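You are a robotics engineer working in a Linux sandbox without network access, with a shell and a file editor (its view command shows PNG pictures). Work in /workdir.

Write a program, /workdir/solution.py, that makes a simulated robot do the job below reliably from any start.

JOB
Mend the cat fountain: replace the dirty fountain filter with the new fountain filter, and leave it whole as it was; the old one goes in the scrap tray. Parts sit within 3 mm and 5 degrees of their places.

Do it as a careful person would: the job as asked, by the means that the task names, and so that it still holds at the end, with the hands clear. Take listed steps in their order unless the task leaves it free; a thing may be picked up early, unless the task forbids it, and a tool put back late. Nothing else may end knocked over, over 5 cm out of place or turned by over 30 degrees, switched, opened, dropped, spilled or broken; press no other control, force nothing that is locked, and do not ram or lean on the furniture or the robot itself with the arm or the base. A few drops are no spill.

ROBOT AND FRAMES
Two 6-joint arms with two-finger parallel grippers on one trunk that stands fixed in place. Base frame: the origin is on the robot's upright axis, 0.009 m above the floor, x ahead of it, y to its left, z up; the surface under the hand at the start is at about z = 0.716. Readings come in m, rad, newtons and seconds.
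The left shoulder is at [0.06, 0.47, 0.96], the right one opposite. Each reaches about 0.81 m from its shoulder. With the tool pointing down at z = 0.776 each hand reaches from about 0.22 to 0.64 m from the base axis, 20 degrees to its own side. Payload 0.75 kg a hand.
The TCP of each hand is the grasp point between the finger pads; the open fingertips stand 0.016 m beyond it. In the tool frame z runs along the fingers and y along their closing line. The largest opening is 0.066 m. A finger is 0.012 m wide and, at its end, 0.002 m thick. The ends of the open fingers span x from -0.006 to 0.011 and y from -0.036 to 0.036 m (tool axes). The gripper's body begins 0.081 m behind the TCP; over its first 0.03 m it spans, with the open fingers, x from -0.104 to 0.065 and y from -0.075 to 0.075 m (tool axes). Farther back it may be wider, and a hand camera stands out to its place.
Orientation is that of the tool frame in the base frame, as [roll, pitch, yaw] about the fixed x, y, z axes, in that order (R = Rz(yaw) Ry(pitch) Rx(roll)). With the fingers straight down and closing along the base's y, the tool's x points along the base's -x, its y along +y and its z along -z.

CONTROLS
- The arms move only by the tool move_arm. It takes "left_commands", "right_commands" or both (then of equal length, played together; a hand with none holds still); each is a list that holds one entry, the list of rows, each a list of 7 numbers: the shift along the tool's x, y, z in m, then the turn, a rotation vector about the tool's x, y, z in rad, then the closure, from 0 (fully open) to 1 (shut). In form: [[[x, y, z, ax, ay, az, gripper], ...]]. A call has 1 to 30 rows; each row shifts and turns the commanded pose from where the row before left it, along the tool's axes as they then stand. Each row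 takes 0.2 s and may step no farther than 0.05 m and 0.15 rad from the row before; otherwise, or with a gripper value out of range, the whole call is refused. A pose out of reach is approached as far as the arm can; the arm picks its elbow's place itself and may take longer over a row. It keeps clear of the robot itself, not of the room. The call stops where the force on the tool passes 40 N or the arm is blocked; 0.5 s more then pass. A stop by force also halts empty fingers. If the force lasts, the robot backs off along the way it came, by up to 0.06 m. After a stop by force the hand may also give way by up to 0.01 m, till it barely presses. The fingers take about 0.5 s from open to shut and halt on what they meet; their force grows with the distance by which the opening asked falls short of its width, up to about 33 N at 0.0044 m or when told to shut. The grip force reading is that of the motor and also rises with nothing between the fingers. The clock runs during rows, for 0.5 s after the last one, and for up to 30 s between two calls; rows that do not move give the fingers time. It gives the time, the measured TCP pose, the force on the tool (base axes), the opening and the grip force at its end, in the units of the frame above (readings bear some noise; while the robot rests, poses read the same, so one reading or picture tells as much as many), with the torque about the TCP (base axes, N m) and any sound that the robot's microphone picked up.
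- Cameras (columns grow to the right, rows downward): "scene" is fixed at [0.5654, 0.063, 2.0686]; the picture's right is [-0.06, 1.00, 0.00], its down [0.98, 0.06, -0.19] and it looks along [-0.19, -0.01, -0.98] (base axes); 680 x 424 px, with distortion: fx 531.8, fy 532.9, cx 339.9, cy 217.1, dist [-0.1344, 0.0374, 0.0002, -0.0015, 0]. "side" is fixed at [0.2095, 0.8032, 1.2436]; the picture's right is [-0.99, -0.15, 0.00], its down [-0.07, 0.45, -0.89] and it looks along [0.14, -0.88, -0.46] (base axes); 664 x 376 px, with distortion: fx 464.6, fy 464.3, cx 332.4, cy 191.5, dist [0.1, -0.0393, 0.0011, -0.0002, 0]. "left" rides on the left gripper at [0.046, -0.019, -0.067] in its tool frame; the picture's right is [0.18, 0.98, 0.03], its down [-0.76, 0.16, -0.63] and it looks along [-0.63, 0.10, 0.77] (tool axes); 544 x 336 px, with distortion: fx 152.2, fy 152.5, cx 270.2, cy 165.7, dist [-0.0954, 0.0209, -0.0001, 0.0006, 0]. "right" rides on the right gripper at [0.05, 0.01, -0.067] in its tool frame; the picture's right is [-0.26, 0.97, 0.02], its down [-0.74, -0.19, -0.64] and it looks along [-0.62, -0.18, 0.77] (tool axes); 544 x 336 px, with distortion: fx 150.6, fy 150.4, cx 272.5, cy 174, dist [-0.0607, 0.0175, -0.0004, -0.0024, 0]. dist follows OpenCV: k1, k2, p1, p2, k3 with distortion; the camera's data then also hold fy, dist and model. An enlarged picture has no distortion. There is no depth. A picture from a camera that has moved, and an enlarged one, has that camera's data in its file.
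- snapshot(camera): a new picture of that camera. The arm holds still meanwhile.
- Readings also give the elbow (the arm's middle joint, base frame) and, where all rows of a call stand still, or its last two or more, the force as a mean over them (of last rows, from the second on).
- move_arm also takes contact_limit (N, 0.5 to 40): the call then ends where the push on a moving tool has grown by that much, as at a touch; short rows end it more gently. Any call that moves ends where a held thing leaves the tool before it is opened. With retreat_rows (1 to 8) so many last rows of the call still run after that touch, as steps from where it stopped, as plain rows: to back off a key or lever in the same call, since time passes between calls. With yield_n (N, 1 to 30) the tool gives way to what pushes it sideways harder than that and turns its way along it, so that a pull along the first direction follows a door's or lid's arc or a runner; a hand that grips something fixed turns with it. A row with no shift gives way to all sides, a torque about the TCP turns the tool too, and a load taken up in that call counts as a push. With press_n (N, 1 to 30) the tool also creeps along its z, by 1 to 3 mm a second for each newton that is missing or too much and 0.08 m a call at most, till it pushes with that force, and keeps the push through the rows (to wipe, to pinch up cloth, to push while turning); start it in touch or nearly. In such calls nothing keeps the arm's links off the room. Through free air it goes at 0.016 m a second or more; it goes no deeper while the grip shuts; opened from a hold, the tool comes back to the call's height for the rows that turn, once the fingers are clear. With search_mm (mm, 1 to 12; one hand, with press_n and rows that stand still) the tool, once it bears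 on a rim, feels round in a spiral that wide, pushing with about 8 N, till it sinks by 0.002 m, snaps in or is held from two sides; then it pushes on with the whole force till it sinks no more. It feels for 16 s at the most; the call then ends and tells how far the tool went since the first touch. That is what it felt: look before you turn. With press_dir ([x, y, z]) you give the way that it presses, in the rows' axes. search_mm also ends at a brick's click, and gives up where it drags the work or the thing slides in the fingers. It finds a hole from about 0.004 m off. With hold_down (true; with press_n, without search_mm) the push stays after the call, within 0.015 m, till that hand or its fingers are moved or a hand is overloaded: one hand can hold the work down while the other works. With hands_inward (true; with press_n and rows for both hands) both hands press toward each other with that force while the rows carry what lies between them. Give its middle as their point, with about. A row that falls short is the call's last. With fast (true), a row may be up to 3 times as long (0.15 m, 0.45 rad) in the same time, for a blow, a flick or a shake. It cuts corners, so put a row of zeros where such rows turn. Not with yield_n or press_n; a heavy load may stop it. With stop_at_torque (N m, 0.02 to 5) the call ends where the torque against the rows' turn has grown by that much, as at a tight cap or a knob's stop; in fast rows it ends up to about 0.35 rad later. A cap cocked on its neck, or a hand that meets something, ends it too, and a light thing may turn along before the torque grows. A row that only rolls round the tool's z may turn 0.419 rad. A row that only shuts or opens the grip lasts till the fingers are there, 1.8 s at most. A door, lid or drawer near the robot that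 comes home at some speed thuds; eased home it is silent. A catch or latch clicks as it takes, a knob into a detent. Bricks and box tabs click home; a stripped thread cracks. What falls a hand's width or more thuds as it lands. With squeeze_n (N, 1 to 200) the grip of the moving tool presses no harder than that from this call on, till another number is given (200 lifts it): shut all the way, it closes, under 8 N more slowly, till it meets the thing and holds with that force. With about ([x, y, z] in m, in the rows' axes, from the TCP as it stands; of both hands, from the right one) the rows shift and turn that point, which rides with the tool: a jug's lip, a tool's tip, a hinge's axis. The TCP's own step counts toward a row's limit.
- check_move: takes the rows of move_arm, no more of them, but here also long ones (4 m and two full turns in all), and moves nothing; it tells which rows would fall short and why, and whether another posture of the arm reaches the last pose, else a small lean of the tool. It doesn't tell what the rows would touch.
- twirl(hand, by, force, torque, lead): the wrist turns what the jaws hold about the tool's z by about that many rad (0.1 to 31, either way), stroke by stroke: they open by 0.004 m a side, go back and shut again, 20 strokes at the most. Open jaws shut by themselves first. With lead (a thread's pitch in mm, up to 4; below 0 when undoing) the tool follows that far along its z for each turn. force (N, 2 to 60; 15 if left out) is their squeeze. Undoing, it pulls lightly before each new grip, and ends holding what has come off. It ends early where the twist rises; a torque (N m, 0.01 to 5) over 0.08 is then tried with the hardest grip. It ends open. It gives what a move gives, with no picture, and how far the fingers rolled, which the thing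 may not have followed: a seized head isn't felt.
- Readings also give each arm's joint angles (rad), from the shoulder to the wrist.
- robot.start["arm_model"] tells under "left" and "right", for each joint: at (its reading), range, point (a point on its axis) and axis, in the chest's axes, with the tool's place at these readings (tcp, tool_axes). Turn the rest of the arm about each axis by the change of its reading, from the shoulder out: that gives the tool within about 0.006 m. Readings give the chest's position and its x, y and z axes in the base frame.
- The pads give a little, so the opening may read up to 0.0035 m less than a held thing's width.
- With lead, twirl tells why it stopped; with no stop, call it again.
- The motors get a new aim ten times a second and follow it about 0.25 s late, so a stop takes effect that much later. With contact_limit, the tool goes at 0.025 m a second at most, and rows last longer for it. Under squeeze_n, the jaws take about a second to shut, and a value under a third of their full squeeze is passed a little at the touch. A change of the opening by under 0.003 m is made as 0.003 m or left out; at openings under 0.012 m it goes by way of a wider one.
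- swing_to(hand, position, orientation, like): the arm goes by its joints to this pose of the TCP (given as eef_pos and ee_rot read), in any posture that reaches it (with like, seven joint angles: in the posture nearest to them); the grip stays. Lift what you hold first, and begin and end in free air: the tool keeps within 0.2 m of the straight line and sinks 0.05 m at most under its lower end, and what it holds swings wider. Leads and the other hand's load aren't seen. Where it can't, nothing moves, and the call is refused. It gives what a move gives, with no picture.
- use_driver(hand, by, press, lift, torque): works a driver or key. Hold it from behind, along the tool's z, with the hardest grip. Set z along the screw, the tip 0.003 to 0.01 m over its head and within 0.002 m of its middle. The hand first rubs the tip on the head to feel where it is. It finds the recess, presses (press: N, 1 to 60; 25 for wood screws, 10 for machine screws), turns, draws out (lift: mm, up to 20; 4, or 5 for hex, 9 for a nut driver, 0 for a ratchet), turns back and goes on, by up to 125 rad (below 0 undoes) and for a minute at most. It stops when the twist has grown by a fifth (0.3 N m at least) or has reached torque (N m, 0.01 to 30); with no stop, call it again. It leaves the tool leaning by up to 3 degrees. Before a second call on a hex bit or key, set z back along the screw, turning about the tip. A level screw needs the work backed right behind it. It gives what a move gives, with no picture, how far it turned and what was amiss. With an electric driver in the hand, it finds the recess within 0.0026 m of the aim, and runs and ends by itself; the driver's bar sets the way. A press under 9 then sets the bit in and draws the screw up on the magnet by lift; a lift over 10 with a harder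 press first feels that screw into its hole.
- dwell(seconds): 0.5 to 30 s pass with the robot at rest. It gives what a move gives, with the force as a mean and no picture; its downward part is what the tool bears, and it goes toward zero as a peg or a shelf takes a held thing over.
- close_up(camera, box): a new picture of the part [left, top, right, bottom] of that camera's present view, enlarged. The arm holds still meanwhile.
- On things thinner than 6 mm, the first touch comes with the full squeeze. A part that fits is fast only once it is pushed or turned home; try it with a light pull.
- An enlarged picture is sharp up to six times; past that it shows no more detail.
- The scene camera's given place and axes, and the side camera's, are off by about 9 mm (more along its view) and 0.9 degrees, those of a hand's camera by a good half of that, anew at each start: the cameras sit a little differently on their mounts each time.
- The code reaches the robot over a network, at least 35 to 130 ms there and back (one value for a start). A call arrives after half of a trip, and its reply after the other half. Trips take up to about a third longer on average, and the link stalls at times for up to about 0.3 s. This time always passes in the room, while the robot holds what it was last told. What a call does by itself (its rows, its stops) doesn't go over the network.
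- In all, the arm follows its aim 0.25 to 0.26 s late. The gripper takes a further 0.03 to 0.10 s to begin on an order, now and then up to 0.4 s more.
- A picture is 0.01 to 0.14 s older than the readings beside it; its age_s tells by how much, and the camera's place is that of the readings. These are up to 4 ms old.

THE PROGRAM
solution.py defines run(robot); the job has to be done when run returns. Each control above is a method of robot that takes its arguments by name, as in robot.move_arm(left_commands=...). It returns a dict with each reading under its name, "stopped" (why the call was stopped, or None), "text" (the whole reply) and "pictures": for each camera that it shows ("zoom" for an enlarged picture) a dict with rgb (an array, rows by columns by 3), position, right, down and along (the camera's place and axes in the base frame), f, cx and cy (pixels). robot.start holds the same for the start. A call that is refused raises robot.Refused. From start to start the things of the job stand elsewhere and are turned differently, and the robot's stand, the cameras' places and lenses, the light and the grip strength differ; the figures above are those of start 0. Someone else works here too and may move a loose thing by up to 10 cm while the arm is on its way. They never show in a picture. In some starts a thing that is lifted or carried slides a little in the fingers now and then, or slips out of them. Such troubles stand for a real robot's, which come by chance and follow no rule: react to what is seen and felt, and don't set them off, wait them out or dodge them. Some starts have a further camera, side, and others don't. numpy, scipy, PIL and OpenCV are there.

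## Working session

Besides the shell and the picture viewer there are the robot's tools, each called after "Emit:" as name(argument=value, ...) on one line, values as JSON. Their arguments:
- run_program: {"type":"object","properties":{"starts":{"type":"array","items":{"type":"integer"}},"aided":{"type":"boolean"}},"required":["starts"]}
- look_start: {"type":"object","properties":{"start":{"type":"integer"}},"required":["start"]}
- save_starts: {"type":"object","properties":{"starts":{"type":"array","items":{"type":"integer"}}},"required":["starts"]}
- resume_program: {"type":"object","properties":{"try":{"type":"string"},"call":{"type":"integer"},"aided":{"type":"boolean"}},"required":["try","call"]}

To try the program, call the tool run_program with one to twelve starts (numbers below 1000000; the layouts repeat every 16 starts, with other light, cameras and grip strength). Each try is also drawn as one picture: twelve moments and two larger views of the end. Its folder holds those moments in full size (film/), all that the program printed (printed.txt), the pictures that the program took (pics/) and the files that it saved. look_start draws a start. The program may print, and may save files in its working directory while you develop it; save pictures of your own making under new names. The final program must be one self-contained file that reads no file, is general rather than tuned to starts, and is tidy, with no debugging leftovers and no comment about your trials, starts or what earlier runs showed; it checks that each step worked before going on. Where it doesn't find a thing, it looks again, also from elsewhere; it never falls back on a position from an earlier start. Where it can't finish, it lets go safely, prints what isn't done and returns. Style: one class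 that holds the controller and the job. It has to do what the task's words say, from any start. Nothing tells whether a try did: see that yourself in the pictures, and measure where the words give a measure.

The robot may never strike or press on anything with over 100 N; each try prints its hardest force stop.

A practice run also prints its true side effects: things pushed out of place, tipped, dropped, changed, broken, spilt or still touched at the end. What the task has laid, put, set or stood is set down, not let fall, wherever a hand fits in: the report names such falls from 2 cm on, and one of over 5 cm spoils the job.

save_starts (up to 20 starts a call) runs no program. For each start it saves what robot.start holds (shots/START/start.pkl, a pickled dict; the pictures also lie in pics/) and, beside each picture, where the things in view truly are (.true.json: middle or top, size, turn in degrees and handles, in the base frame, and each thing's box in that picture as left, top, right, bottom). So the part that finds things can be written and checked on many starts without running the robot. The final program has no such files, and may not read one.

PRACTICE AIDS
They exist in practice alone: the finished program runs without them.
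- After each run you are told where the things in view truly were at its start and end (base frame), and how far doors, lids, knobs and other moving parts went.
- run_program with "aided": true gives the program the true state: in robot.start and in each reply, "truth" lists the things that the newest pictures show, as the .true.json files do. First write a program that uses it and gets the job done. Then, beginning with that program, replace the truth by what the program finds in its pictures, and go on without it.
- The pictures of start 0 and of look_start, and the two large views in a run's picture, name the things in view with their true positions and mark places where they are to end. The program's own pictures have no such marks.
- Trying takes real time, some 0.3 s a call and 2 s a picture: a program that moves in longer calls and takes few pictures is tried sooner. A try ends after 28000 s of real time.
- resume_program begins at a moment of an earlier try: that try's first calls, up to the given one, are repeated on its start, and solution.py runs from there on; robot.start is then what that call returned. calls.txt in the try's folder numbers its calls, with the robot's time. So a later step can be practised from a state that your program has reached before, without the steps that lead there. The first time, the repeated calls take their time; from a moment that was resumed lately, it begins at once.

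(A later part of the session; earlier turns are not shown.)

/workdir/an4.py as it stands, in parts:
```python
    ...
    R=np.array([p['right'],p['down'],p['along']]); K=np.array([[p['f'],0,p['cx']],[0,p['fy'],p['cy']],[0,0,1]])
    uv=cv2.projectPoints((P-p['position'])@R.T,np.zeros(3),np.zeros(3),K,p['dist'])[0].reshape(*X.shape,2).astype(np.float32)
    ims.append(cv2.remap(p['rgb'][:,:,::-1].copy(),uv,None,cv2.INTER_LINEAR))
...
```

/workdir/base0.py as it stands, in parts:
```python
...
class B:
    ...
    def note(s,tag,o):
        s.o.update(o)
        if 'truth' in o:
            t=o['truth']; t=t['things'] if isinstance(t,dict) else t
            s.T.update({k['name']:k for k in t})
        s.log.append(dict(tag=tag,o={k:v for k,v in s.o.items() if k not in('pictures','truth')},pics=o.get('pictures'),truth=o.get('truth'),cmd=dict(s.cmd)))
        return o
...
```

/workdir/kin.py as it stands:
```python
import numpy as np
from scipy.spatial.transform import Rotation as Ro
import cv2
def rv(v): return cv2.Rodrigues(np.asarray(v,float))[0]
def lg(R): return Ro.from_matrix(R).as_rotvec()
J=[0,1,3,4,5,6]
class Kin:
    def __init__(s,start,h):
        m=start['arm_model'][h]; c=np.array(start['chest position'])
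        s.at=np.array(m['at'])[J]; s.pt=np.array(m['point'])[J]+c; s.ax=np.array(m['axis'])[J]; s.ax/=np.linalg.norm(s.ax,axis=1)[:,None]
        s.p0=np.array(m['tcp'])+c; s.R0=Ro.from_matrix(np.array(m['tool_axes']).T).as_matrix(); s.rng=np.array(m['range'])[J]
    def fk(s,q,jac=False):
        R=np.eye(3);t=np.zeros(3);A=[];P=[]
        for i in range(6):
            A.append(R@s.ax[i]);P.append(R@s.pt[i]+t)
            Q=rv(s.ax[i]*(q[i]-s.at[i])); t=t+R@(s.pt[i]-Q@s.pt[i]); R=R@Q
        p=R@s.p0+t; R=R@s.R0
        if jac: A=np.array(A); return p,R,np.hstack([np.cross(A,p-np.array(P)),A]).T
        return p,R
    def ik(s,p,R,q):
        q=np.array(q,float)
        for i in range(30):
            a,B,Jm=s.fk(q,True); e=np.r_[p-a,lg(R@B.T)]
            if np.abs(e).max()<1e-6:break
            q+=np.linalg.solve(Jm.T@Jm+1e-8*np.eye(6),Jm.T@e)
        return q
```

Emit:
run_program(starts=[0,2,5], aided=true)

```text
start 0: the program ran to its end; ended at 87 s after 64 calls; force stops 1, the hardest at 45 N; side effects: none; picture: runs/006_start0/film.png
truly, at the start (base frame, m): cat fountain basin middle [0.408, 0.036, 0.77], turned -103.0 degrees; new fountain filter middle [0.35, 0.242, 0.73], turned 140.0 degrees; fountain cover middle [0.408, 0.036, 0.798], turned -103.0 degrees; flower spout middle [0.408, 0.036, 0.828], turned -103.0 degrees; scrap top [0.475, -0.134, 0.72], turned -85.0 degrees; scrap tray middle [0.475, -0.134, 0.731], turned -85.0 degrees; leaflet middle [0.645, 0.035, 0.812], turned -95.0 degrees
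truly, at the end (base frame, m): cat fountain basin middle [0.408, 0.036, 0.77], turned -103.0 degrees; new fountain filter middle [0.35, 0.242, 0.73], turned 140.0 degrees; fountain cover middle [0.408, 0.036, 0.798], turned -103.0 degrees; flower spout middle [0.408, 0.036, 0.828], turned -103.0 degrees; scrap top [0.475, -0.134, 0.72], turned -85.0 degrees; nose cone middle [0.58, 0.529, 0.726], turned -82.0 degrees; three-vaned rotor middle [0.623, 0.659, 0.732], turned -37.0 degrees; leaflet middle [0.645, 0.035, 0.812], turned -95.0 degrees; brass thumb nut middle [0.715, 0.642, 0.724], turned -123.0 degrees
go t 75.2 p [0.3933 0.3631 0.7622] err [-6.7  3.1 -3.8] [ 0.4  1.2 -0. ] F [-9.9, 4.7, 6.2] w 0.066 0.1 q [0.311, 0.436, 0.0, 2.087, -0.002, 0.639, 0.311] None
go t 77.6 p [0.3934 0.3631 0.733 ] err [-6.6  3.1 27. ] [0.4 1.1 0.3] F [-1.0, 0.3, 2.8] w 0.066 0.1 q [0.311, 0.522, 0.0, 2.084, -0.002, 0.559, 0.316] stopped in row 9 (left hand): the force on the tool changed by as much as was asked; the commanded pose now lies on the row's line, as far along as the tool got
time: 77.6
left_eef_pos: [0.3934, 0.3631, 0.733]
left_ee_rot: [3.135, -0.019, -3.136]
left_contact_force: [-1.0, 0.3, 2.8]
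left_torque: [0.29, -0.2, 0.06]
left_gripper_width: 0.066
left_grasp_force: 0
go t 78.4 p [0.3934 0.3631 0.733 ] err [0. 0. 0.] [-0.   0.1  0. ] F [-7.2, 1.9, 2.4] w 0.0659 0.1 q [0.311, 0.522, 0.0, 2.084, -0.002, 0.559, 0.316] None
go t 79.7 p [0.389  0.3638 0.8023] err [ -4.4   0.7 -10.7] [ 0.3  1.3 -0.2] F [-4.3, 1.2, -9.0] w 0.066 0.0 q [0.311, 0.33, 0.0, 2.079, 0.002, 0.777, 0.311] None
go t 80.7 p [0.3981 0.3615 0.7688] err [ 4.7 -1.6  5.8] [-0.3 -0.7 -0.2] F [4.0, -1.6, 5.0] w 0.066 0.2 q [0.311, 0.422, 0.0, 2.079, 0.0, 0.648, 0.312] None
go t 81.8 p [0.3965 0.3621 0.7377] err [ 3.1 -1.   4.7] [-0.1 -0.5 -0.2] F [-1.1, -0.1, 6.1] w 0.066 0.1 q [0.311, 0.51, 0.0, 2.079, -0.002, 0.565, 0.312] None
go t 82.6 p [0.3962 0.3625 0.7329] err [ 2.8 -0.6  9.9] [-0.1 -0.4  0. ] F [-11.8, 5.1, 25.8] w 0.066 0.0 q [0.311, 0.524, 0.0, 2.079, -0.002, 0.553, 0.316] None
go t 83.7 p [0.3965 0.3625 0.7329] err [ 3.1 -0.6 19.9] [-0.1 -0.4  0.7] F [-0.5, -0.7, 3.4] w 0.066 0.0 q [0.309, 0.524, 0.0, 2.079, 0.0, 0.553, 0.326] stopped in row 1 (left hand): the force on the tool passed its limit at 45 N (the readings are from after the stop); the commanded pose is now the measured one
go t 84.5 p [0.3965 0.3625 0.7329] err [ 3.1 -0.6 19.9] [-0.1 -0.4  0.7] F [0.1, -1.5, 3.5] w 0.0659 0.2 q [0.309, 0.524, 0.0, 2.079, 0.0, 0.553, 0.326] None
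go t 85.9 p [0.3914 0.3638 0.8231] err [-2.   0.7 10.1] [0.1 0.7 0.3] F [-2.6, 0.4, -8.6] w 0.066 0.1 q [0.309, 0.279, 0.0, 2.065, 0.002, 0.833, 0.316] None
go t 87.0 p [0.4    0.3614 0.7898] err [ 6.6 -1.7 26.8] [-0.5 -1.3  0.2] F [4.3, -1.2, 5.9] w 0.066 0.1 q [0.309, 0.365, 0.0, 2.077, 0.002, 0.696, 0.318] None

start 2: the program ran to its end; ended at 86 s after 64 calls; force stops 1, the hardest at 43 N; side effects: none; picture: runs/006_start2/film.png
truly, at the start (base frame, m): cat fountain basin middle [0.389, 0.027, 0.781], turned -72.0 degrees; new fountain filter middle [0.312, 0.219, 0.741], turned 85.0 degrees; fountain cover middle [0.389, 0.027, 0.81], turned -72.0 degrees; flower spout middle [0.389, 0.027, 0.839], turned -72.0 degrees; scrap top [0.465, -0.217, 0.732], turned -102.0 degrees; scrap tray middle [0.465, -0.217, 0.743], turned -102.0 degrees; leaflet middle [0.599, 0.042, 0.823], turned -77.0 degrees
truly, at the end (base frame, m): cat fountain basin middle [0.389, 0.027, 0.781], turned -72.0 degrees; new fountain filter middle [0.312, 0.219, 0.741], turned 85.0 degrees; fountain cover middle [0.389, 0.027, 0.81], turned -72.0 degrees; flower spout middle [0.389, 0.027, 0.839], turned -72.0 degrees; scrap top [0.465, -0.217, 0.732], turned -102.0 degrees; nose cone middle [0.542, 0.526, 0.737], turned -85.0 degrees; three-vaned rotor middle [0.534, 0.685, 0.744], turned -99.0 degrees; leaflet middle [0.599, 0.042, 0.823], turned -77.0 degrees; brass thumb nut middle [0.65, 0.683, 0.736], turned -70.0 degrees
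go t 73.8 p [0.3931 0.3632 0.7743] err [-6.9  3.2 -3.7] [0.3 1.1 0. ] F [-10.3, 4.0, 4.6] w 0.0659 0.1 q [0.311, 0.401, 0.0, 2.089, 0.002, 0.67, 0.309] None
go t 76.2 p [0.3942 0.3628 0.7447] err [-5.8  2.8 26.7] [ 0.2  0.9 -0.2] F [-4.6, 3.5, 2.6] w 0.0659 0.1 q [0.311, 0.487, 0.0, 2.087, 0.002, 0.585, 0.305] stopped in row 9 (left hand): the force on the tool changed by as much as was asked; the commanded pose now lies on the row's line, as far along as the tool got
time: 76.2
left_eef_pos: [0.3942, 0.3628, 0.7447]
left_ee_rot: [3.138, -0.016, 3.138]
left_contact_force: [-4.6, 3.5, 2.6]
left_torque: [-0.46, -0.45, -0.04]
left_gripper_width: 0.0659
left_grasp_forc
go t 77.1 p [0.3941 0.3628 0.7448] err [-0.1  0.   0.1] [0.1 0.1 0.1] F [-8.8, 3.2, 0.5] w 0.0659 0.1 q [0.311, 0.487, 0.0, 2.087, 0.002, 0.586, 0.305] None
go t 78.3 p [0.3907 0.3638 0.8153] err [-3.5  1.  -9.4] [0.4 1.3 0.2] F [-2.8, 2.6, -9.0] w 0.0659 0.1 q [0.311, 0.298, 0.0, 2.066, 0.002, 0.817, 0.309] None
go t 79.3 p [0.3994 0.3605 0.7806] err [ 5.2 -2.3  5.9] [-0.2 -0.7  0.2] F [5.1, -0.6, 4.6] w 0.0659 0.0 q [0.312, 0.393, 0.0, 2.073, 0.002, 0.681, 0.311] None
go t 80.3 p [0.399  0.3603 0.7503] err [ 4.8 -2.5  5.6] [-0.1 -0.6  0.2] F [4.0, -1.5, 5.3] w 0.0659 0.0 q [0.312, 0.476, 0.0, 2.075, 0.002, 0.595, 0.311] None
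go t 81.1 p [0.3993 0.3604 0.7442] err [ 5.1 -2.4  9.5] [-0.2 -0.8  0. ] F [-1.0, 0.7, 19.5] w 0.0656 0.0 q [0.312, 0.494, 0.0, 2.075, 0.002, 0.576, 0.305] None
go t 82.3 p [0.4002 0.3605 0.7442] err [ 6.  -2.3 19.5] [-0.3 -1.  -1.3] F [3.6, 0.2, 4.2] w 0.0656 0.0 q [0.311, 0.492, 0.0, 2.077, 0.002, 0.571, 0.283] stopped in row 1 (left hand): the force on the tool passed its limit at 43 N (the readings are from after the stop); the commanded pose is now the measured one
go t 83.1 p [0.4002 0.3605 0.7442] err [ 6.  -2.3 19.5] [-0.3 -1.  -1.3] F [2.9, -0.2, 3.9] w 0.0656 0.1 q [0.311, 0.492, 0.0, 2.077, 0.002, 0.571, 0.283] None
go t 84.5 p [0.3934 0.3625 0.8344] err [-0.8 -0.3  9.7] [ 0.   0.1 -0.9] F [-3.9, 0.9, -9.7] w 0.0659 0.1 q [0.311, 0.25, 0.0, 2.058, 0.002, 0.852, 0.29] None
go t 85.5 p [0.4029 0.3595 0.7997] err [ 8.7 -3.3 25. ] [-0.5 -1.8 -0.9] F [4.1, -0.5, 5.8] w 0.0659 0.0 q [0.311, 0.34, 0.0, 2.07, 0.002, 0.714, 0.29] None

start 5: the program ran to its end; ended at 85 s after 64 calls; force stops 1, the hardest at 44 N; side effects: none; picture: runs/006_start5/film.png
truly, at the start (base frame, m): cat fountain basin middle [0.355, -0.015, 0.774], turned -110.0 degrees; new fountain filter middle [0.372, 0.199, 0.734], turned 22.0 degrees; fountain cover middle [0.355, -0.015, 0.802], turned -110.0 degrees; flower spout middle [0.355, -0.015, 0.832], turned -110.0 degrees; scrap top [0.408, -0.198, 0.724], turned -107.0 degrees; leaflet middle [0.596, 0.077, 0.816], turned -89.0 degrees; scrap tray middle [0.408, -0.198, 0.735], turned -107.0 degrees
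truly, at the end (base frame, m): cat fountain basin middle [0.355, -0.015, 0.774], turned -110.0 degrees; new fountain filter middle [0.372, 0.199, 0.734], turned 22.0 degrees; fountain cover middle [0.355, -0.015, 0.802], turned -110.0 degrees; flower spout middle [0.355, -0.015, 0.832], turned -110.0 degrees; scrap top [0.408, -0.198, 0.724], turned -107.0 degrees; nose cone middle [0.496, 0.442, 0.73], turned -120.0 degrees; three-vaned rotor middle [0.563, 0.562, 0.736], turned -124.0 degrees; leaflet middle [0.596, 0.077, 0.816], turned -89.0 degrees; brass thumb nut middle [0.723, 0.601, 0.728], turned -109.0 degrees; brass thumb nut middle [0.756, 0.563, 0.728], turned -136.0 degrees
go t 73.6 p [0.394  0.3637 0.7671] err [-6.   3.7 -2.9] [ 0.3  1.1 -0. ] F [-11.4, 4.6, 6.0] w 0.0661 0.2 q [0.307, 0.422, 0.0, 2.087, 0.002, 0.651, 0.307] None
go t 76.0 p [0.394  0.3628 0.7363] err [-6.   2.8 26.3] [ 0.3  1.  -0.1] F [-2.7, 2.6, 2.6] w 0.0657 0.1 q [0.311, 0.511, 0.0, 2.084, 0.002, 0.564, 0.307] stopped in row 9 (left hand): the force on the tool changed by as much as was asked; the commanded pose now lies on the row's line, as far along as the tool got
time: 76.0
left_eef_pos: [0.394, 0.3628, 0.7363]
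left_ee_rot: [3.136, -0.017, 3.14]
left_contact_force: [-2.7, 2.6, 2.6]
left_torque: [-0.46, -0.27, 0.08]
left_gripper_width: 0.0657
left_grasp_force: 
go t 76.8 p [0.394  0.3628 0.7364] err [0.  0.  0.1] [-0.  -0.   0.1] F [-6.3, 2.3, 1.2] w 0.0657 0.1 q [0.311, 0.511, 0.0, 2.084, 0.002, 0.565, 0.309] None
go t 78.0 p [0.3888 0.3648 0.8058] err [ -5.2   2.  -10.5] [0.5 1.5 0.3] F [-2.1, 1.8, -9.8] w 0.0661 0.1 q [0.311, 0.321, 0.0, 2.077, 0.0, 0.791, 0.312] None
go t 79.0 p [0.3993 0.3609 0.7735] err [ 5.3 -1.9  7.2] [-0.2 -0.8  0.2] F [3.7, 0.0, 6.3] w 0.0661 0.1 q [0.311, 0.412, 0.0, 2.075, 0.0, 0.66, 0.312] None
go t 80.0 p [0.3984 0.3611 0.7423] err [ 4.4 -1.7  6. ] [-0.2 -0.6  0.2] F [1.3, -0.7, 5.0] w 0.0661 0.0 q [0.311, 0.499, 0.0, 2.075, 0.002, 0.574, 0.312] None
go t 80.9 p [0.3979 0.3611 0.7362] err [ 3.9 -1.7  9.9] [-0.2 -0.6 -0.2] F [-10.3, 3.4, 20.8] w 0.0654 0.0 q [0.311, 0.515, 0.0, 2.075, 0.002, 0.559, 0.304] None
go t 81.9 p [0.3986 0.3608 0.7363] err [ 4.6 -2.  20. ] [-0.4 -0.7 -1.6] F [-0.8, 0.7, 4.3] w 0.0657 0.0 q [0.311, 0.515, 0.0, 2.075, 0.002, 0.555, 0.279] stopped in row 1 (left hand): the force on the tool passed its limit at 44 N (the readings are from after the stop); the commanded pose is now the measured one
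go t 82.7 p [0.3985 0.3609 0.7363] err [ 4.5 -1.9 20. ] [-0.4 -0.7 -1.6] F [-1.5, 1.3, 4.0] w 0.0657 0.0 q [0.311, 0.515, 0.0, 2.075, 0.002, 0.555, 0.279] None
go t 84.2 p [0.3923 0.3635 0.8261] err [-1.7  0.7  9.8] [ 0.1  0.6 -1.4] F [-1.6, 0.8, -9.4] w 0.0661 0.1 q [0.311, 0.272, 0.0, 2.061, 0.0, 0.838, 0.283] None
go t 85.2 p [0.4023 0.3601 0.7923] err [ 8.3 -2.7 26. ] [-0.5 -1.7 -1.4] F [3.7, -1.1, 6.2] w 0.0661 0.1 q [0.311, 0.361, 0.0, 2.072, 0.002, 0.698, 0.283] None
```

```bash
cd /workdir && cat > an5.py <<'EOF'
import pickle,glob,numpy as np
from kin import *
np.set_printoptions(precision=1,suppress=True,linewidth=220,formatter={'float':lambda x:f'{x:5.1f}'})
for f in sorted(glob.glob('runs/006_*/log.pkl')):
    L=pickle.load(open(f,'rb'))
    for h in('left','right'):
        K=Kin(L[0]['o'],h)
        for k in range(5):
            E={};T={}
            for l in L:
                if l['tag'].startswith(f'lag {h} {k}'):
                    o=l['o']; q0=np.array(o[h+'_joint angles'])[J]
                    q=K.ik(np.array(o[h+'_eef_pos']),Ro.from_euler('xyz',o[h+'_ee_rot']).as_matrix(),q0); c=K.ik(*l['cmd'][h],q0)
                    d=int(l['tag'].split()[-1]); E[d]=q-c; T[d]=K.fk(q,True)[2].T@np.r_[o[h+'_contact_force'],o[h+'_torque']]
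            Jm=K.fk(q,True)[2]
            print(f[14],h[0],k,'lev',Jm[2,[1,2,3,4]]*100,'mid',(E[1]+E[-1])*500,'half',abs(E[1]-E[-1])*500,'fr',abs(T[1]-T[-1])[:5]/2*[1,1,1,10,10])
EOF
python3 an5.py
```

```text
0 l 0 lev [-55.0 -34.9  -4.9  -6.0] mid [ -0.9  26.8   3.0   6.2   3.8  -5.9] half [  3.3  22.0  13.5   2.7   8.9   2.2] fr [  1.5   0.8   5.7   2.8  33.8]
0 l 1 lev [-65.4 -38.4  -5.8  -8.2] mid [ -0.3  30.2   4.4   4.4   1.8  -0.2] half [  2.6  25.2  14.3   2.4   8.8   2.2] fr [  2.2   2.2   5.3   1.0  49.5]
0 l 2 lev [-49.8 -32.2  -2.0  -3.3] mid [ -1.8  21.3  10.4   0.7  -3.7   0.5] half [  3.5  18.9  11.2   3.7   7.9   6.2] fr [  0.9   1.4   5.9   0.8  35.2]
0 l 3 lev [-39.6 -31.1  -3.9  -4.6] mid [  0.6  16.3   7.8  -0.1  -1.8   1.4] half [  2.8  14.8   8.9   2.9   4.8   2.6] fr [  0.9   0.4   4.3   1.1  21.8]
0 l 4 lev [-31.9 -25.2   0.6   1.0] mid [ -0.8  14.5   8.1   1.0  -2.4  -4.1] half [  0.8  15.7  13.4   3.1   9.3   1.1] fr [  0.4   0.7   4.8   3.8  23.6]
0 r 0 lev [-60.8 -36.3  -5.0  -6.4] mid [  2.0  31.4   2.0   0.0   4.7   0.2] half [  2.3  23.1   8.2   3.3   2.8   1.1] fr [  1.6   1.4   6.2   1.6  44.7]
0 r 1 lev [-65.4 -38.4  -5.8  -8.2] mid [ -1.1  24.3  17.1   3.3  -4.0  -1.3] half [  2.7  21.7   2.5   3.8   2.2   6.2] fr [  2.0   2.3   6.2   0.5  59.2]
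0 r 2 lev [-49.7 -32.2  -2.0  -3.3] mid [  0.5  22.4   6.3   1.5   3.0   0.2] half [  2.2  23.5  15.5   4.7  11.2   4.3] fr [  0.8   1.0   5.6   0.9  36.1]
0 r 3 lev [-39.5 -31.2  -4.0  -4.6] mid [  1.9  13.9   9.9  -1.2  -0.6   3.2] half [  2.8  17.6   9.5   3.3   4.8   6.0] fr [  1.1   0.2   4.3   0.2  23.4]
0 r 4 lev [-32.0 -25.3   0.5   1.1] mid [ -0.7  17.1   2.5   0.2   4.0  -1.2] half [  3.9  16.4   9.2   5.3   3.8   4.0] fr [  0.3   0.6   4.9   3.3  25.7]
2 l 0 lev [-54.7 -35.1  -5.1  -5.9] mid [  1.7  25.7   4.4  -2.2   4.4   1.4] half [  2.2  19.0  11.0   6.5   8.1   0.9] fr [  1.5   1.1   5.7   1.8  33.1]
2 l 1 lev [-65.4 -38.3  -5.8  -8.2] mid [ -1.1  33.1  -1.2   6.3   7.6  -2.8] half [  3.0  23.0   8.5   2.4   4.5   3.8] fr [  1.8   0.9   3.8   1.8  39.6]
2 l 2 lev [-49.8 -32.2  -2.0  -3.3] mid [ -0.9  21.3   7.9   2.2  -1.0  -1.5] half [  2.7  17.5   8.2   2.2   6.0   4.3] fr [  0.8   1.1   5.5   0.5  33.4]
2 l 3 lev [-39.6 -31.2  -4.0  -4.5] mid [  2.4  16.2   5.5  -2.8   2.7   3.1] half [  2.8  15.7   9.5   4.0   5.8   5.0] fr [  1.0   0.7   4.8   1.0  22.9]
2 l 4 lev [-32.0 -25.3   0.5   1.0] mid [  2.2  15.1   5.1  -2.4   1.2   0.6] half [  3.2  13.9   9.4   4.3   6.9   3.0] fr [  0.2   0.7   4.7   2.7  23.0]
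2 r 0 lev [-59.0 -36.1  -5.0  -6.3] mid [  0.6  27.2   5.7   0.8   2.4  -0.4] half [  3.5  20.6   7.4   2.2   1.1   3.6] fr [  1.4   0.2   4.0   0.2  30.5]
2 r 1 lev [-65.3 -38.3  -5.9  -8.1] mid [  0.8  25.7  13.4   1.1   0.3   2.4] half [  2.8  20.7   5.3   3.5   1.4   6.5] fr [  2.7   3.1   7.2   0.9  67.0]
2 r 2 lev [-49.7 -32.2  -2.1  -3.2] mid [  1.0  22.0   7.7  -0.8   1.7   4.0] half [  2.9  19.9  11.9   5.2   8.9   1.5] fr [  0.8   1.3   6.0   0.5  37.1]
2 r 3 lev [-39.5 -31.1  -4.0  -4.5] mid [ -0.5  16.8   6.5   5.0   0.4  -3.9] half [  2.0  16.0  10.5   8.8   4.0   0.7] fr [  0.8   0.6   4.8   1.7  23.6]
2 r 4 lev [-31.9 -25.3   0.6   1.0] mid [ -1.2  13.8   8.3   1.3  -3.1  -3.4] half [  3.9  15.0   9.7   3.6   4.8   5.0] fr [  0.2   0.9   5.0   3.0  24.0]
5 l 0 lev [-56.1 -35.3  -4.9  -6.1] mid [ -0.4  23.6  10.0   2.1   0.2  -1.1] half [  3.4  23.0  12.5   3.4   7.6   4.3] fr [  1.4   0.7   5.7   1.8  36.0]
5 l 1 lev [-65.4 -38.3  -5.9  -8.1] mid [  0.1  32.1   7.9   2.8   3.6   0.5] half [  1.5  25.5   9.3   5.6   4.5   2.0] fr [  1.9   0.5   3.6   3.2  41.4]
5 l 2 lev [-49.7 -32.1  -2.0  -3.1] mid [ -0.4  24.8   4.7   2.4   6.0   0.2] half [  3.1  20.4   9.5   3.3   4.7   6.1] fr [  1.0   1.3   6.0   1.4  37.5]
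5 l 3 lev [-39.5 -31.2  -4.0  -4.5] mid [  1.3  16.2   8.1  -4.8   0.9   5.9] half [  3.1  18.1  11.1   6.2   6.0   1.6] fr [  0.8   0.6   5.0   2.2  25.0]
5 l 4 lev [-32.0 -25.2   0.5   1.1] mid [ -0.8  15.0   7.0   0.1  -0.1  -2.7] half [  1.5  14.7   6.8   5.9   1.0   2.0] fr [  0.3   0.8   4.9   2.9  25.3]
5 r 0 lev [-53.6 -34.6  -5.0  -5.8] mid [ -0.3  22.9   8.1   1.0   1.1   2.4] half [  1.7  18.3   7.0   4.3   0.6   1.6] fr [  1.6   0.7   5.3   1.4  31.3]
5 r 1 lev [-65.5 -38.4  -5.7  -8.2] mid [ -0.1  31.7   3.1   5.9   3.9  -2.2] half [  2.3  17.6   0.8   0.8   1.2   1.0] fr [  1.1   0.7   1.7   1.3  22.1]
5 r 2 lev [-49.7 -32.2  -2.0  -3.2] mid [  0.8  22.6   6.6   0.4   1.3  -2.4] half [  3.9  20.6  13.5   1.3   8.5   4.7] fr [  0.6   1.4   5.9   0.1  36.0]
5 r 3 lev [-39.6 -31.2  -3.9  -4.6] mid [  3.1  16.6   5.5  -0.8   2.8   5.1] half [  3.0  16.9  10.4   2.2   6.1   4.2] fr [  0.6   0.4   4.7   2.4  23.2]
5 r 4 lev [-31.9 -25.3   0.5   1.0] mid [  0.3  14.5   6.6  -0.6   1.2  -1.6] half [  2.4  15.2   9.8   5.6   6.0   3.5] fr [  0.1   0.7   4.6   1.0  23.0]
```

```bash
mkdir -p /workdir/src && cd /workdir && cat > src/00_head.py <<'EOF'
"""Replace the filter of a cat fountain and put the fountain together again.

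The flower spout and the cover are lifted off and parked on the table, the dirty
filter goes into the scrap tray, and the new filter, the cover and the spout go
onto the riser pipe.  Every grasp and every fit is steered by matching the outline
of the part to a picture of the hand's own camera.  Units are m, rad, N and s.
"""
from types import SimpleNamespace as Record

import cv2
import numpy as np
from scipy import ndimage
from scipy.spatial.transform import Rotation

UP = np.array([0.0, 0.0, 1.0])
HANDS = ("left", "right")
JOINTS = [0, 1, 3, 4, 5, 6]             # the readings that belong to moving joints
ANY, BRIGHT, DARK, RIDGE = 0, 1, -1, 2  # how an edge looks on its inner side

# The three straight edges that bound an open fingertip, in the tool frame.
FINGER_EDGES = 1e-3 * np.array([[[14.1, 44.44, -8.0], [9.19, 34.28, 16.0]],
                                [[9.2, 33.0, 16.0], [-0.2, 33.0, 16.0]],
                                [[-0.19, 32.11, 16.0], [-13.05, 35.62, -20.0]]])
FULL_OPENING = 0.066


def turn(vector):
    """Rotation matrix of a rotation vector."""
    return cv2.Rodrigues(np.asarray(vector, float))[0]


def turn_vector(matrix):
    return Rotation.from_matrix(matrix).as_rotvec()


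def unit(vector):
    return vector / (np.linalg.norm(vector, axis=-1, keepdims=True) + 1e-12)


def turn_onto(a, b):
    """The least rotation that takes direction a to direction b."""
    axis = np.cross(a, b)
    return turn(unit(axis) * np.arctan2(np.linalg.norm(axis), a @ b))


def heading(angle):
    """Level unit vector(s)."""
    return np.stack([np.cos(angle), np.sin(angle), np.zeros_like(angle)], -1)


def apart(a, b):
    """Level distance."""
    return np.linalg.norm(np.asarray(a)[..., :2] - np.asarray(b)[..., :2], axis=-1)


def wrap(angle, period=2 * np.pi):
    return (angle + period / 2) % period - period / 2


def arc(radius, height, look, count, centre=(0, 0, 0), middle=0.0, span=2 * np.pi):
    """Outline rows (point, outward normal, look) along a level arc given in mm."""
    normals = heading(middle + span * ((np.arange(count) + 0.5) / count - 0.5))
    points = 1e-3 * (np.asarray(centre) + radius * normals + height * UP)
    return np.column_stack([points, normals, np.full(count, look)])


def square(half, height, look, count):
    """Outline rows along the straight sides of a level square given in mm."""
    normals = np.repeat(heading(np.arange(4) * np.pi / 2), count, axis=0)
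    along = np.tile(np.linspace(-0.8, 0.8, count), 4)[:, None] * np.cross(UP, normals)
    points = 1e-3 * (half * (normals + along) + height * UP)
    return np.column_stack([points, normals, np.full(4 * count, look)])


def shape(edges, discs, period=0.0):
    """Edges to look for, and level rings (inner, outer, height in mm) that hide things."""
    rows = np.vstack(edges)
    return Record(points=rows[:, :3], normals=rows[:, 3:6], looks=rows[:, 6].astype(int),
                  discs=1e-3 * np.array(discs, float).reshape(-1, 3), period=period)

EOF
cat > src/10_shapes.py <<'EOF'

def cover_edges(z):
    return [arc(88, z + 10, ANY, 70), arc(84, z + 10, RIDGE, 70),
            arc(66, z + 10, RIDGE, 60), arc(50, z + 10, RIDGE, 50)]


def flower_edges(z):
    petals = [arc(8.9, z + 27, BRIGHT, 11, 18.5 * heading(a), a, 2.2) for a in np.arange(8) * np.pi / 4]
    return petals + [arc(10.8, z + 28.5, ANY, 36)]


FLOWER = shape(flower_edges(0), [(0, 27.5, 27)], np.pi / 4)
COVER = shape(cover_edges(0) + [arc(21, 26, ANY, 40), arc(7.8, 26, ANY, 30)], [(0, 88, 10), (0, 21, 18), (0, 21, 26)])
FILTER = shape([arc(43, 12, ANY, 90), arc(16, 27, ANY, 40), arc(7.8, 27, DARK, 30)], [(0, 43, 12), (0, 16, 27)])
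WHOLE = shape(cover_edges(69) + flower_edges(96), [(0, 21, 95), (0, 11, 108), (0, 27.5, 123)], np.pi / 4)
TRAY = shape([square(65, 30, ANY, 30)], [], np.pi / 2)


class FountainMender:
EOF
cat > src/30_vision.py <<'EOF'

    # ------------------------------------------------------------------ cameras

    @staticmethod
    def project(view, points):
        """Pixels of points; those that the lens cannot see get pixels far outside."""
        local = (np.asarray(points) - view.place) @ view.axes.T
        depth = np.maximum(local[..., 2], 1e-4)
        x, y = local[..., 0] / depth, local[..., 1] / depth
        r2 = np.minimum(x * x + y * y, 50.0)
        k1, k2, p1, p2, _ = view.dist
        scale = 1 + r2 * (k1 + k2 * r2)
        u = view.cx + view.f * (x * scale + 2 * p1 * x * y + p2 * (r2 + 2 * x * x))
        v = view.cy + view.fy * (y * scale + 2 * p2 * x * y + p1 * (r2 + 2 * y * y))
        sound = (r2 < 8) & (1 + r2 * (3 * k1 + 5 * k2 * r2) > 0.1)
        return np.where(sound[..., None], np.stack([u, v], -1), -1e4)

    @staticmethod
    def in_frame(view, pixels, margin=2):
        size = np.array(view.rgb.shape[1::-1])
        return np.all((pixels >= margin) & (pixels <= size - 1 - margin), axis=-1)

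    @staticmethod
    def sample(image, pixels):
        """Colours at an array of pixels."""
        grid = pixels.reshape(len(pixels), -1, 2).astype(np.float32)
        values = cv2.remap(image, grid, None, cv2.INTER_LINEAR, borderMode=cv2.BORDER_REPLICATE)
        return values.reshape(pixels.shape[:-1] + image.shape[2:])

    def make_view(self, camera, picture):
        """A picture with the best known pose of its camera, and what stands in its way."""
        view = Record(camera=camera, rgb=picture["rgb"].astype(np.float32),
                      f=picture["f"], fy=picture.get("fy", picture["f"]),
                      cx=picture["cx"], cy=picture["cy"], dist=picture.get("dist", np.zeros(5)),
                      place=np.array(picture["position"], float), fingers=[], screens=[],
                      axes=np.array([picture[key] for key in ("right", "down", "along")], float))
        if camera in HANDS:
            arm = self.arms[camera]
            position, rotation = self.tool_pose(arm)
            view.place, view.axes = position + rotation @ arm.eye, arm.eye_axes @ rotation.T
            for side in (1, -1):
                ends = self.finger_edges(arm, side) - arm.eye
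                view.fingers.append(side * unit(np.cross(ends[:, 0], ends[:, 1])) @ rotation.T)
        else:
            view.place += self.scene_shift
        return view

    def look(self, camera, points=None):
        """A new view: the whole picture, or an enlargement that holds the given points."""
        if points is not None:
            whole = self.make_view(camera, self.robot.start["pictures"][camera])
            pixels = self.project(whole, points)
            pixels = pixels[self.in_frame(whole, pixels, -60)]
            if len(pixels):
                size = np.array(whole.rgb.shape[1::-1])
                half = np.clip(np.ptp(pixels, axis=0) * 0.53 + 4, size / 12, size / 2)
                middle = np.clip((pixels.min(0) + pixels.max(0)) / 2, half, size - half)
                box = [int(value) for value in (*(middle - half), *(middle + half))]
                return self.make_view(camera, self.robot.close_up(camera=camera, box=box)["pictures"]["zoom"])
        return self.make_view(camera, self.robot.snapshot(camera=camera)["pictures"][camera])

    def finger_edges(self, arm, side):
        closed_by = (FULL_OPENING - self.opening(arm)) / 2
        return (FINGER_EDGES - [0, closed_by, 0]) * [1, side, 1]

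    def in_sight(self, view, points, screens=()):
        """Which points are in the picture and hidden by neither fingers nor parts."""
        seen = self.in_frame(view, self.project(view, points))
        rays = unit(points - view.place)
        for planes in view.fingers:
            seen &= np.any(rays @ planes.T > 0.015, axis=-1)
        for form, (origin, rotation) in [*view.screens, *screens]:
            local, eye = (points - origin) @ rotation, (view.place - origin) @ rotation
            for inner, outer, height in form.discs:
                share = (height - local[..., 2]) / (eye[2] - local[..., 2])
                radius = apart(local + share[..., None] * (eye - local), (0, 0))
                behind = (local[..., 2] < height - 0.003) & (share > 0) & (share < 1)
                seen &= ~(behind & (radius > inner - 0.0004) & (radius < outer + 0.0015))
        return seen

    def calibrate_eye(self, arm):
        """Correct the place of a hand's camera by where it sees its own fingertips."""
        position, rotation = self.tool_pose(arm)
        edges = np.vstack([self.finger_edges(arm, 1), self.finger_edges(arm, -1)[:, ::-1]])
        view = self.look(arm.name, position + (edges.reshape(-1, 3) * 1.3) @ rotation.T)
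        view.place, view.axes, view.fingers = arm.eye, arm.eye_axes, []
        rows = []
        for a, b in edges:
            count = int(1200 * min(np.linalg.norm(b - a), 0.025))
            outward = unit(np.cross(a - arm.eye, b - arm.eye))
            rows += [[*(a + (b - a) * share), *outward, DARK] for share in np.linspace(0.08, 0.92, count)]
        tips = shape([rows], [])
        shifts = np.mgrid[-14:14.1:1, -14:14.1:1, -18:18.1:3].reshape(3, -1).T @ view.axes * 1e-3
        points = tips.points[::2] + shifts[:, None]
        light = np.log(cv2.GaussianBlur(view.rgb.max(2), (0, 0), 1.5) + 10)
        outside, inside = (self.sample(light, self.project(view, points + step * tips.normals[::2]))
                           for step in (0.001, -0.001))
        shift = shifts[np.clip(outside - inside, -0.1, 0.25).mean(1).argmax()]
        fit = self.fit(view, tips, (shift, np.eye(3)), [0.002] * 3 + [0.006] * 3, reach=0.0015)
        if fit.support < 0.6:
            return False
        shift, twist = fit.pose
        arm.eye, arm.eye_axes = twist.T @ (arm.eye - shift), arm.eye_axes @ twist
        return True

    # ------------------------------------------------------------------ finding outlines

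    def edge_profiles(self, view, form, pose, reach):
        """Edge strength across every visible outline point, within reach of it.

        Returns the strengths, their offsets in pixels, and how many pixels each
        point moves across its edge for a shift and a turn of the part."""
        origin, rotation = pose
        points = origin + form.points @ rotation.T
        seen = self.in_sight(view, points, [(form, pose)])
        if seen.sum() < 12:
            return None
        points, normals, looks = points[seen], form.normals[seen] @ rotation.T, form.looks[seen]
        pixels = self.project(view, points)
        level = np.abs(form.normals[seen, 2:]) < 1e-9
        tangents = np.cross(np.where(level, rotation[:, 2], unit(view.place - points)), normals)
        along = unit(self.project(view, points + 1e-5 * tangents) - pixels)
        across = along[:, ::-1] * [1, -1]
        across *= np.sign(np.sum(across * (self.project(view, points + 1e-5 * normals) - pixels), 1))[:, None]
        moves = [*np.eye(3), *(np.cross(axis, points - points.mean(0)) for axis in np.eye(3))]
        slopes = np.column_stack([np.sum((self.project(view, points + 1e-5 * move) - pixels) * across, 1) / 1e-5
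                                  for move in moves])
        scale = np.median(np.linalg.norm(slopes[:, :3], axis=1))
        span = max(3.0, reach * scale)
        step = max(0.25, span / 30)
        offsets = np.arange(-np.ceil(span / step), np.ceil(span / step) + 1) * step
        blur = max(0.7, 0.8 * step)
        grid = (pixels[:, None, None] + offsets[:, None, None] * across[:, None, None]
                + np.array([-1.5, 0, 1.5])[:, None] * along[:, None, None])
        colours = self.sample(cv2.GaussianBlur(view.rgb, (0, 0), blur), grid).mean(2)
        change = ndimage.gaussian_filter1d(colours, 0.5 * blur / step, axis=1, order=1, mode="nearest") * blur / step
        strength = np.sqrt(np.mean(change ** 2, axis=2))
        signed, ridge = np.abs(looks) == 1, looks == RIDGE
        strength[signed] = np.maximum(-looks[signed, None] * change[signed].mean(2), 0)
        strength[ridge] = 1.5 * ndimage.gaussian_filter1d(strength[ridge], max(1.3, 0.0006 * scale, 1.6 * blur) / step,
                                                          axis=1, mode="nearest")
        return Record(strength=strength, offsets=offsets, step=step, slopes=slopes, scale=scale,
                      pivot=points.mean(0), seen=seen, pixels=pixels, across=across)

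    @staticmethod
    def best_change(profiles, spread):
        """Cross-entropy search for the change of pose that lays most points on edges."""
        random = np.random.default_rng(0)
        worth = profiles.strength / (profiles.strength + 3.0)
        mean, covariance = np.zeros(6), np.diag(spread ** 2)
        for blur in (3.0, 2.5, 2.0, 1.5, 1.2, 1.0, 0.8, 0.6):
            table = ndimage.gaussian_filter1d(worth, blur, axis=1, mode="nearest")
            table[:, [0, -1]] = np.median(table, axis=1)[:, None]
            tries = random.multivariate_normal(mean, covariance, 900, method="cholesky")
            cells = np.rint((tries @ profiles.slopes.T - profiles.offsets[0]) / profiles.step).astype(int)
            scores = table[np.arange(len(table)), np.clip(cells, 0, table.shape[1] - 1)].mean(1)
            best = tries[np.argsort(0.002 * np.sum((tries / spread) ** 2, 1) - scores)[:40]]
            mean, covariance = best.mean(0), 1.5 * np.cov(best.T) + np.diag((0.02 * spread) ** 2)
        return best[:5].mean(0)

    def fit(self, view, form, pose, spread, reach):
        """Refine a pose, known to within spread (shifts and turns), on a picture's edges."""
        spread = np.array(spread, float)
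        result = Record(pose=pose, support=0.0, share=0.0)
        total = np.zeros(6)
        for stage, stage_reach in enumerate((reach, max(0.4 * reach, 0.001), 0.0012, 0.0008)):
            profiles = self.edge_profiles(view, form, pose, stage_reach)
            if profiles is None:
                return Record(pose=pose, support=0.0, share=0.0)
            if stage < 2:
                change = self.best_change(profiles, spread * ([1] * 6, [0.3] * 3 + [0.6] * 3)[stage])
            else:
                strength, slopes = profiles.strength, profiles.slopes
                peak = np.argmax(strength * (1 - 0.4 * (profiles.offsets / profiles.offsets[0]) ** 2), 1)
                height = strength[np.arange(len(peak)), peak]
                clear = (peak > 0) & (peak < strength.shape[1] - 1) & (height > 1.0 + 1.3 * strength.min(1))
                tolerance = max(0.6, 0.0003 * profiles.scale)
                change = np.zeros(6)
                for _ in range(8):
                    misses = profiles.offsets[peak] - slopes @ change
                    weights = clear * height / (height + 4.0) / (1 + (misses / tolerance) ** 2) ** 2 / tolerance ** 2
                    information = slopes.T @ (slopes * weights[:, None]) + np.diag(spread ** -2.0)
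                    change += np.linalg.solve(information, slopes.T @ (weights * misses) - (total + change) / spread ** 2)
                result.support = np.mean(clear & (np.abs(misses) < 1.3 * tolerance))
                result.share = profiles.seen.mean()
                result.doubt = np.sqrt(np.diag(np.linalg.inv(information)))
                result.dbg = (profiles, peak, clear, misses, tolerance)  # DEV
            total += change
            twist = turn(change[3:])
            pose = result.pose = (profiles.pivot + change[:3] + twist @ (pose[0] - profiles.pivot), twist @ pose[1])
        return result

    def search(self, view, form, centre, radius, rises=(0.0,), count=4):
        """The likeliest upright poses of a shape near centre, by matching edge directions."""
        cell = 0.002
        margin = int(apart(form.points, (0, 0)).max() / cell) + 2
        steps = np.arange(-int(radius / cell) - margin, int(radius / cell) + margin + 1) * cell
        plane = np.stack([*np.meshgrid(steps, steps), np.zeros((len(steps),) * 2)], -1) + centre
        blur = max(0.3, 0.35 * cell * view.f / np.linalg.norm(centre - view.place))
        image = cv2.GaussianBlur(view.rgb, (0, 0), blur)
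        heights = np.round(form.points[:, 2] / 0.004) * 0.004
        yaws = np.arange(0, form.period - 0.01, np.pi / 20) if form.period else [0.0]
        scores = np.zeros((len(rises), len(yaws), len(steps), len(steps)), np.float32)
        for i, rise in enumerate(rises):
            for height in np.unique(heights):
                points = plane + (rise + height) * UP
                flat = self.sample(image, self.project(view, points))
                dy, dx = np.gradient(flat, axis=(0, 1))
                xx, yy, xy = (cv2.GaussianBlur(term.mean(2), (0, 0), 0.7) for term in (dx * dx, dy * dy, dx * dy))
                gain = (self.in_sight(view, points) / (xx + yy + 12.0)).astype(np.float32)
                for j, yaw in enumerate(yaws):
                    spots = np.rint(form.points[heights == height] @ turn(yaw * UP).T / cell).astype(int) + margin
                    nx, ny, _ = turn(yaw * UP) @ form.normals[heights == height].T
                    for field, values in ((xx - yy, nx * nx - ny * ny), (2 * xy, 2 * nx * ny)):
                        kernel = np.zeros((2 * margin + 1,) * 2, np.float32)
                        np.add.at(kernel, (spots[:, 1], spots[:, 0]), values / len(heights))
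                        scores[i, j] += cv2.filter2D(field * gain, -1, kernel, borderType=cv2.BORDER_CONSTANT)
        scores[:, :, apart(plane, centre) > radius] = -1
        poses = []
        for _ in range(count):
            i, j, row, column = np.unravel_index(scores.argmax(), scores.shape)
            if scores[i, j, row, column] < 0.05:
                break
            poses.append((plane[row, column] + rises[i] * UP, turn(yaws[j] * UP)))
            scores[:, :, apart(plane, plane[row, column]) < 0.008] = -1
        return poses
EOF
cat > off.py <<'EOF'
"""offline helpers"""
import glob,pickle,numpy as np,cv2,types
np.set_printoptions(precision=2,suppress=True,linewidth=200)
src=''.join(open(f).read() for f in sorted(glob.glob('/workdir/src/[0-8]*.py')))
exec(compile(src,'main','exec'))
def draw(view,form=None,fit=None,im=None):
    if im is None: im=view.rgb[:,:,::-1].astype(np.uint8).copy()
    if fit is not None and hasattr(fit,'dbg'):
        pr,peak,clear,miss,tol=fit.dbg
        U=FountainMender.project(view,fit.pose[0]+form.points[pr.seen]@fit.pose[1].T)
        for u,c in zip(U,clear&(abs(miss)<1.3*tol)): cv2.circle(im,(int(u[0]*8),int(u[1]*8)),8,(0,200,0) if c else (0,0,255),-1,cv2.LINE_AA,3)
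    return im
def sheet(ims,cols=3,size=(544,333),name='v/a.png'):
    ims=[cv2.resize(i,size,interpolation=cv2.INTER_AREA) for i in ims]
    while len(ims)%cols: ims.append(ims[0]*0)
    cv2.imwrite(name,np.vstack([np.hstack(ims[i:i+cols]) for i in range(0,len(ims),cols)]))
EOF
cat > an6.py <<'EOF'
from off import *
import time
class M(FountainMender):
    def __init__(s,l):
        s.o=l['o']; s.scene_shift=np.zeros(3); s.arms={}
        for h in HANDS:
            a=s.arms[h]=Record(name=h); p,R=s.tool_pose(a); c=l['pics'][h]
            a.eye=R.T@(c['position']-p); a.eye_axes=np.array([c['right'],c['down'],c['along']])@R
    def tool_pose(s,a): return np.array(s.o[a.name+'_eef_pos']),Rotation.from_euler('xyz',s.o[a.name+'_ee_rot']).as_matrix()
    def opening(s,a): return s.o[a.name+'_gripper_width']
    def look(s,c,p=None): return s.make_view(c,s.pic)
ims=[];V=[]
for f in sorted(glob.glob('runs/006_*/log.pkl')):
    L=pickle.load(open(f,'rb')); m=M(L[0]); T={t['name']:t for t in L[0]['truth']}; B=T['cat fountain basin']; c=np.r_[B['centre'][:2],B['foot_top_z'][0]]
    for l in L:
        m.o=l['o']
        if l['tag'][:4] in('tips','view'): h=l['tag'][5:]; a=m.arms[h]; m.pic=l['pics']['zoom']
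        t=time.time()
        if l['tag'][:4]=='tips': e=a.eye; print(m.calibrate_eye(a),(a.eye-e)*1e3,round(time.time()-t,2))
        if l['tag'][:4]=='view':
            v=m.look(h); P=m.search(v,WHOLE,c,0.05,(-.01,0,.01),1); r=m.fit(v,WHOLE,P[0],[.003,.003,.006,.06,.06,.1],.008)
            E=turn_onto(r.pose[1][:,2],UP); p=m.tool_pose(a)[0]
            print(h,'sup %.2f'%r.support,'err',(p+E@(r.pose[0]-p)-c)*1e3,'tilt',np.degrees(turn_vector(E))[:2],'yaw %.1f'%np.degrees(wrap(turn_vector(E@r.pose[1])[2]-np.radians(B['yaw']),np.pi/4)),r.doubt*1e3,round(time.time()-t,2))
            ims.append(draw(v,WHOLE,r)); V.append((v,r.pose))
sheet(ims[::3]); pickle.dump(V,open('whole.pkl','wb'))
EOF
python3 an6.py
```

```text
True [-3.9   9.18  4.58] 0.19
True [ 2.05  3.8  -3.98] 0.11
left sup 0.86 err [ 3.05  0.25 -3.96] tilt [-3.74  2.01] yaw -5.3 [0.05 0.05 0.1  1.12 1.24 3.93] 0.17
left sup 0.85 err [ 2.18  2.26 -3.7 ] tilt [-3.8   1.68] yaw -5.1 [0.05 0.05 0.11 1.31 1.28 4.52] 0.17
left sup 0.90 err [ 3.57  0.28 -3.74] tilt [-3.73  1.88] yaw -5.5 [0.05 0.05 0.09 1.07 1.18 3.77] 0.16
right sup 0.86 err [1.86 1.73 0.21] tilt [0.82 0.51] yaw 1.6 [0.05 0.05 0.1  1.14 1.14 3.91] 0.16
right sup 0.85 err [ 2.01  0.51 -0.38] tilt [0.53 0.32] yaw 1.4 [0.05 0.05 0.11 1.32 1.24 5.09] 0.16
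right sup 0.85 err [ 1.69  1.24 -0.06] tilt [0.76 0.52] yaw 1.5 [0.05 0.05 0.1  1.19 1.16 4.09] 0.16
True [ 9.35 -2.77 -9.84] 0.12
True [ 1.88 -3.11  5.6 ] 0.12
left sup 0.87 err [ 0.53 -0.53 -1.98] tilt [ 0.02 -0.1 ] yaw -1.7 [0.05 0.04 0.1  1.18 1.12 4.06] 0.17
left sup 0.92 err [ 0.51 -0.16 -2.26] tilt [ 0.17 -0.32] yaw -1.5 [0.05 0.05 0.12 1.28 1.28 4.52] 0.16
left sup 0.85 err [ 0.36 -1.   -1.98] tilt [ 0.03 -0.15] yaw -1.5 [0.05 0.04 0.1  1.17 1.13 3.99] 0.16
right sup 0.91 err [ 1.53 -2.96 -1.27] tilt [-0.18 -1.39] yaw -0.9 [0.05 0.08 0.14 1.3  1.56 3.42] 0.16
right sup 0.89 err [ 2.84 -3.43 -2.12] tilt [-0.59 -1.65] yaw -0.9 [0.04 0.04 0.11 1.08 1.19 3.5 ] 0.16
right sup 0.90 err [ 1.98 -3.11 -1.57] tilt [-0.21 -1.39] yaw -0.9 [0.05 0.08 0.14 1.33 1.59 3.41] 0.15
True [ 6.68 -5.38 -6.14] 0.16
True [ 3.75  2.77 -6.9 ] 0.11
left sup 0.81 err [ 4.89  4.77 -2.49] tilt [-1.93 -1.2 ] yaw -0.7 [0.06 0.05 0.1  1.15 1.15 4.65] 0.16
left sup 0.88 err [ 5.54  5.83 -2.77] tilt [-1.76 -1.47] yaw -0.5 [0.05 0.05 0.12 1.3  1.24 4.58] 0.16
left sup 0.85 err [ 5.15  4.97 -2.71] tilt [-1.84 -1.29] yaw -0.7 [0.06 0.05 0.1  1.15 1.18 4.6 ] 0.16
right sup 0.94 err [-1.84  7.62 -1.6 ] tilt [0.05 2.38] yaw 2.2 [0.05 0.05 0.1  1.24 1.15 4.35] 0.16
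right sup 0.96 err [-2.75  7.15 -1.39] tilt [-0.08  1.98] yaw 2.2 [0.05 0.05 0.12 1.39 1.32 5.2 ] 0.16
right sup 0.93 err [-1.96  7.98 -1.63] tilt [0.16 2.34] yaw 2.1 [0.05 0.05 0.11 1.25 1.16 4.3 ] 0.16
```

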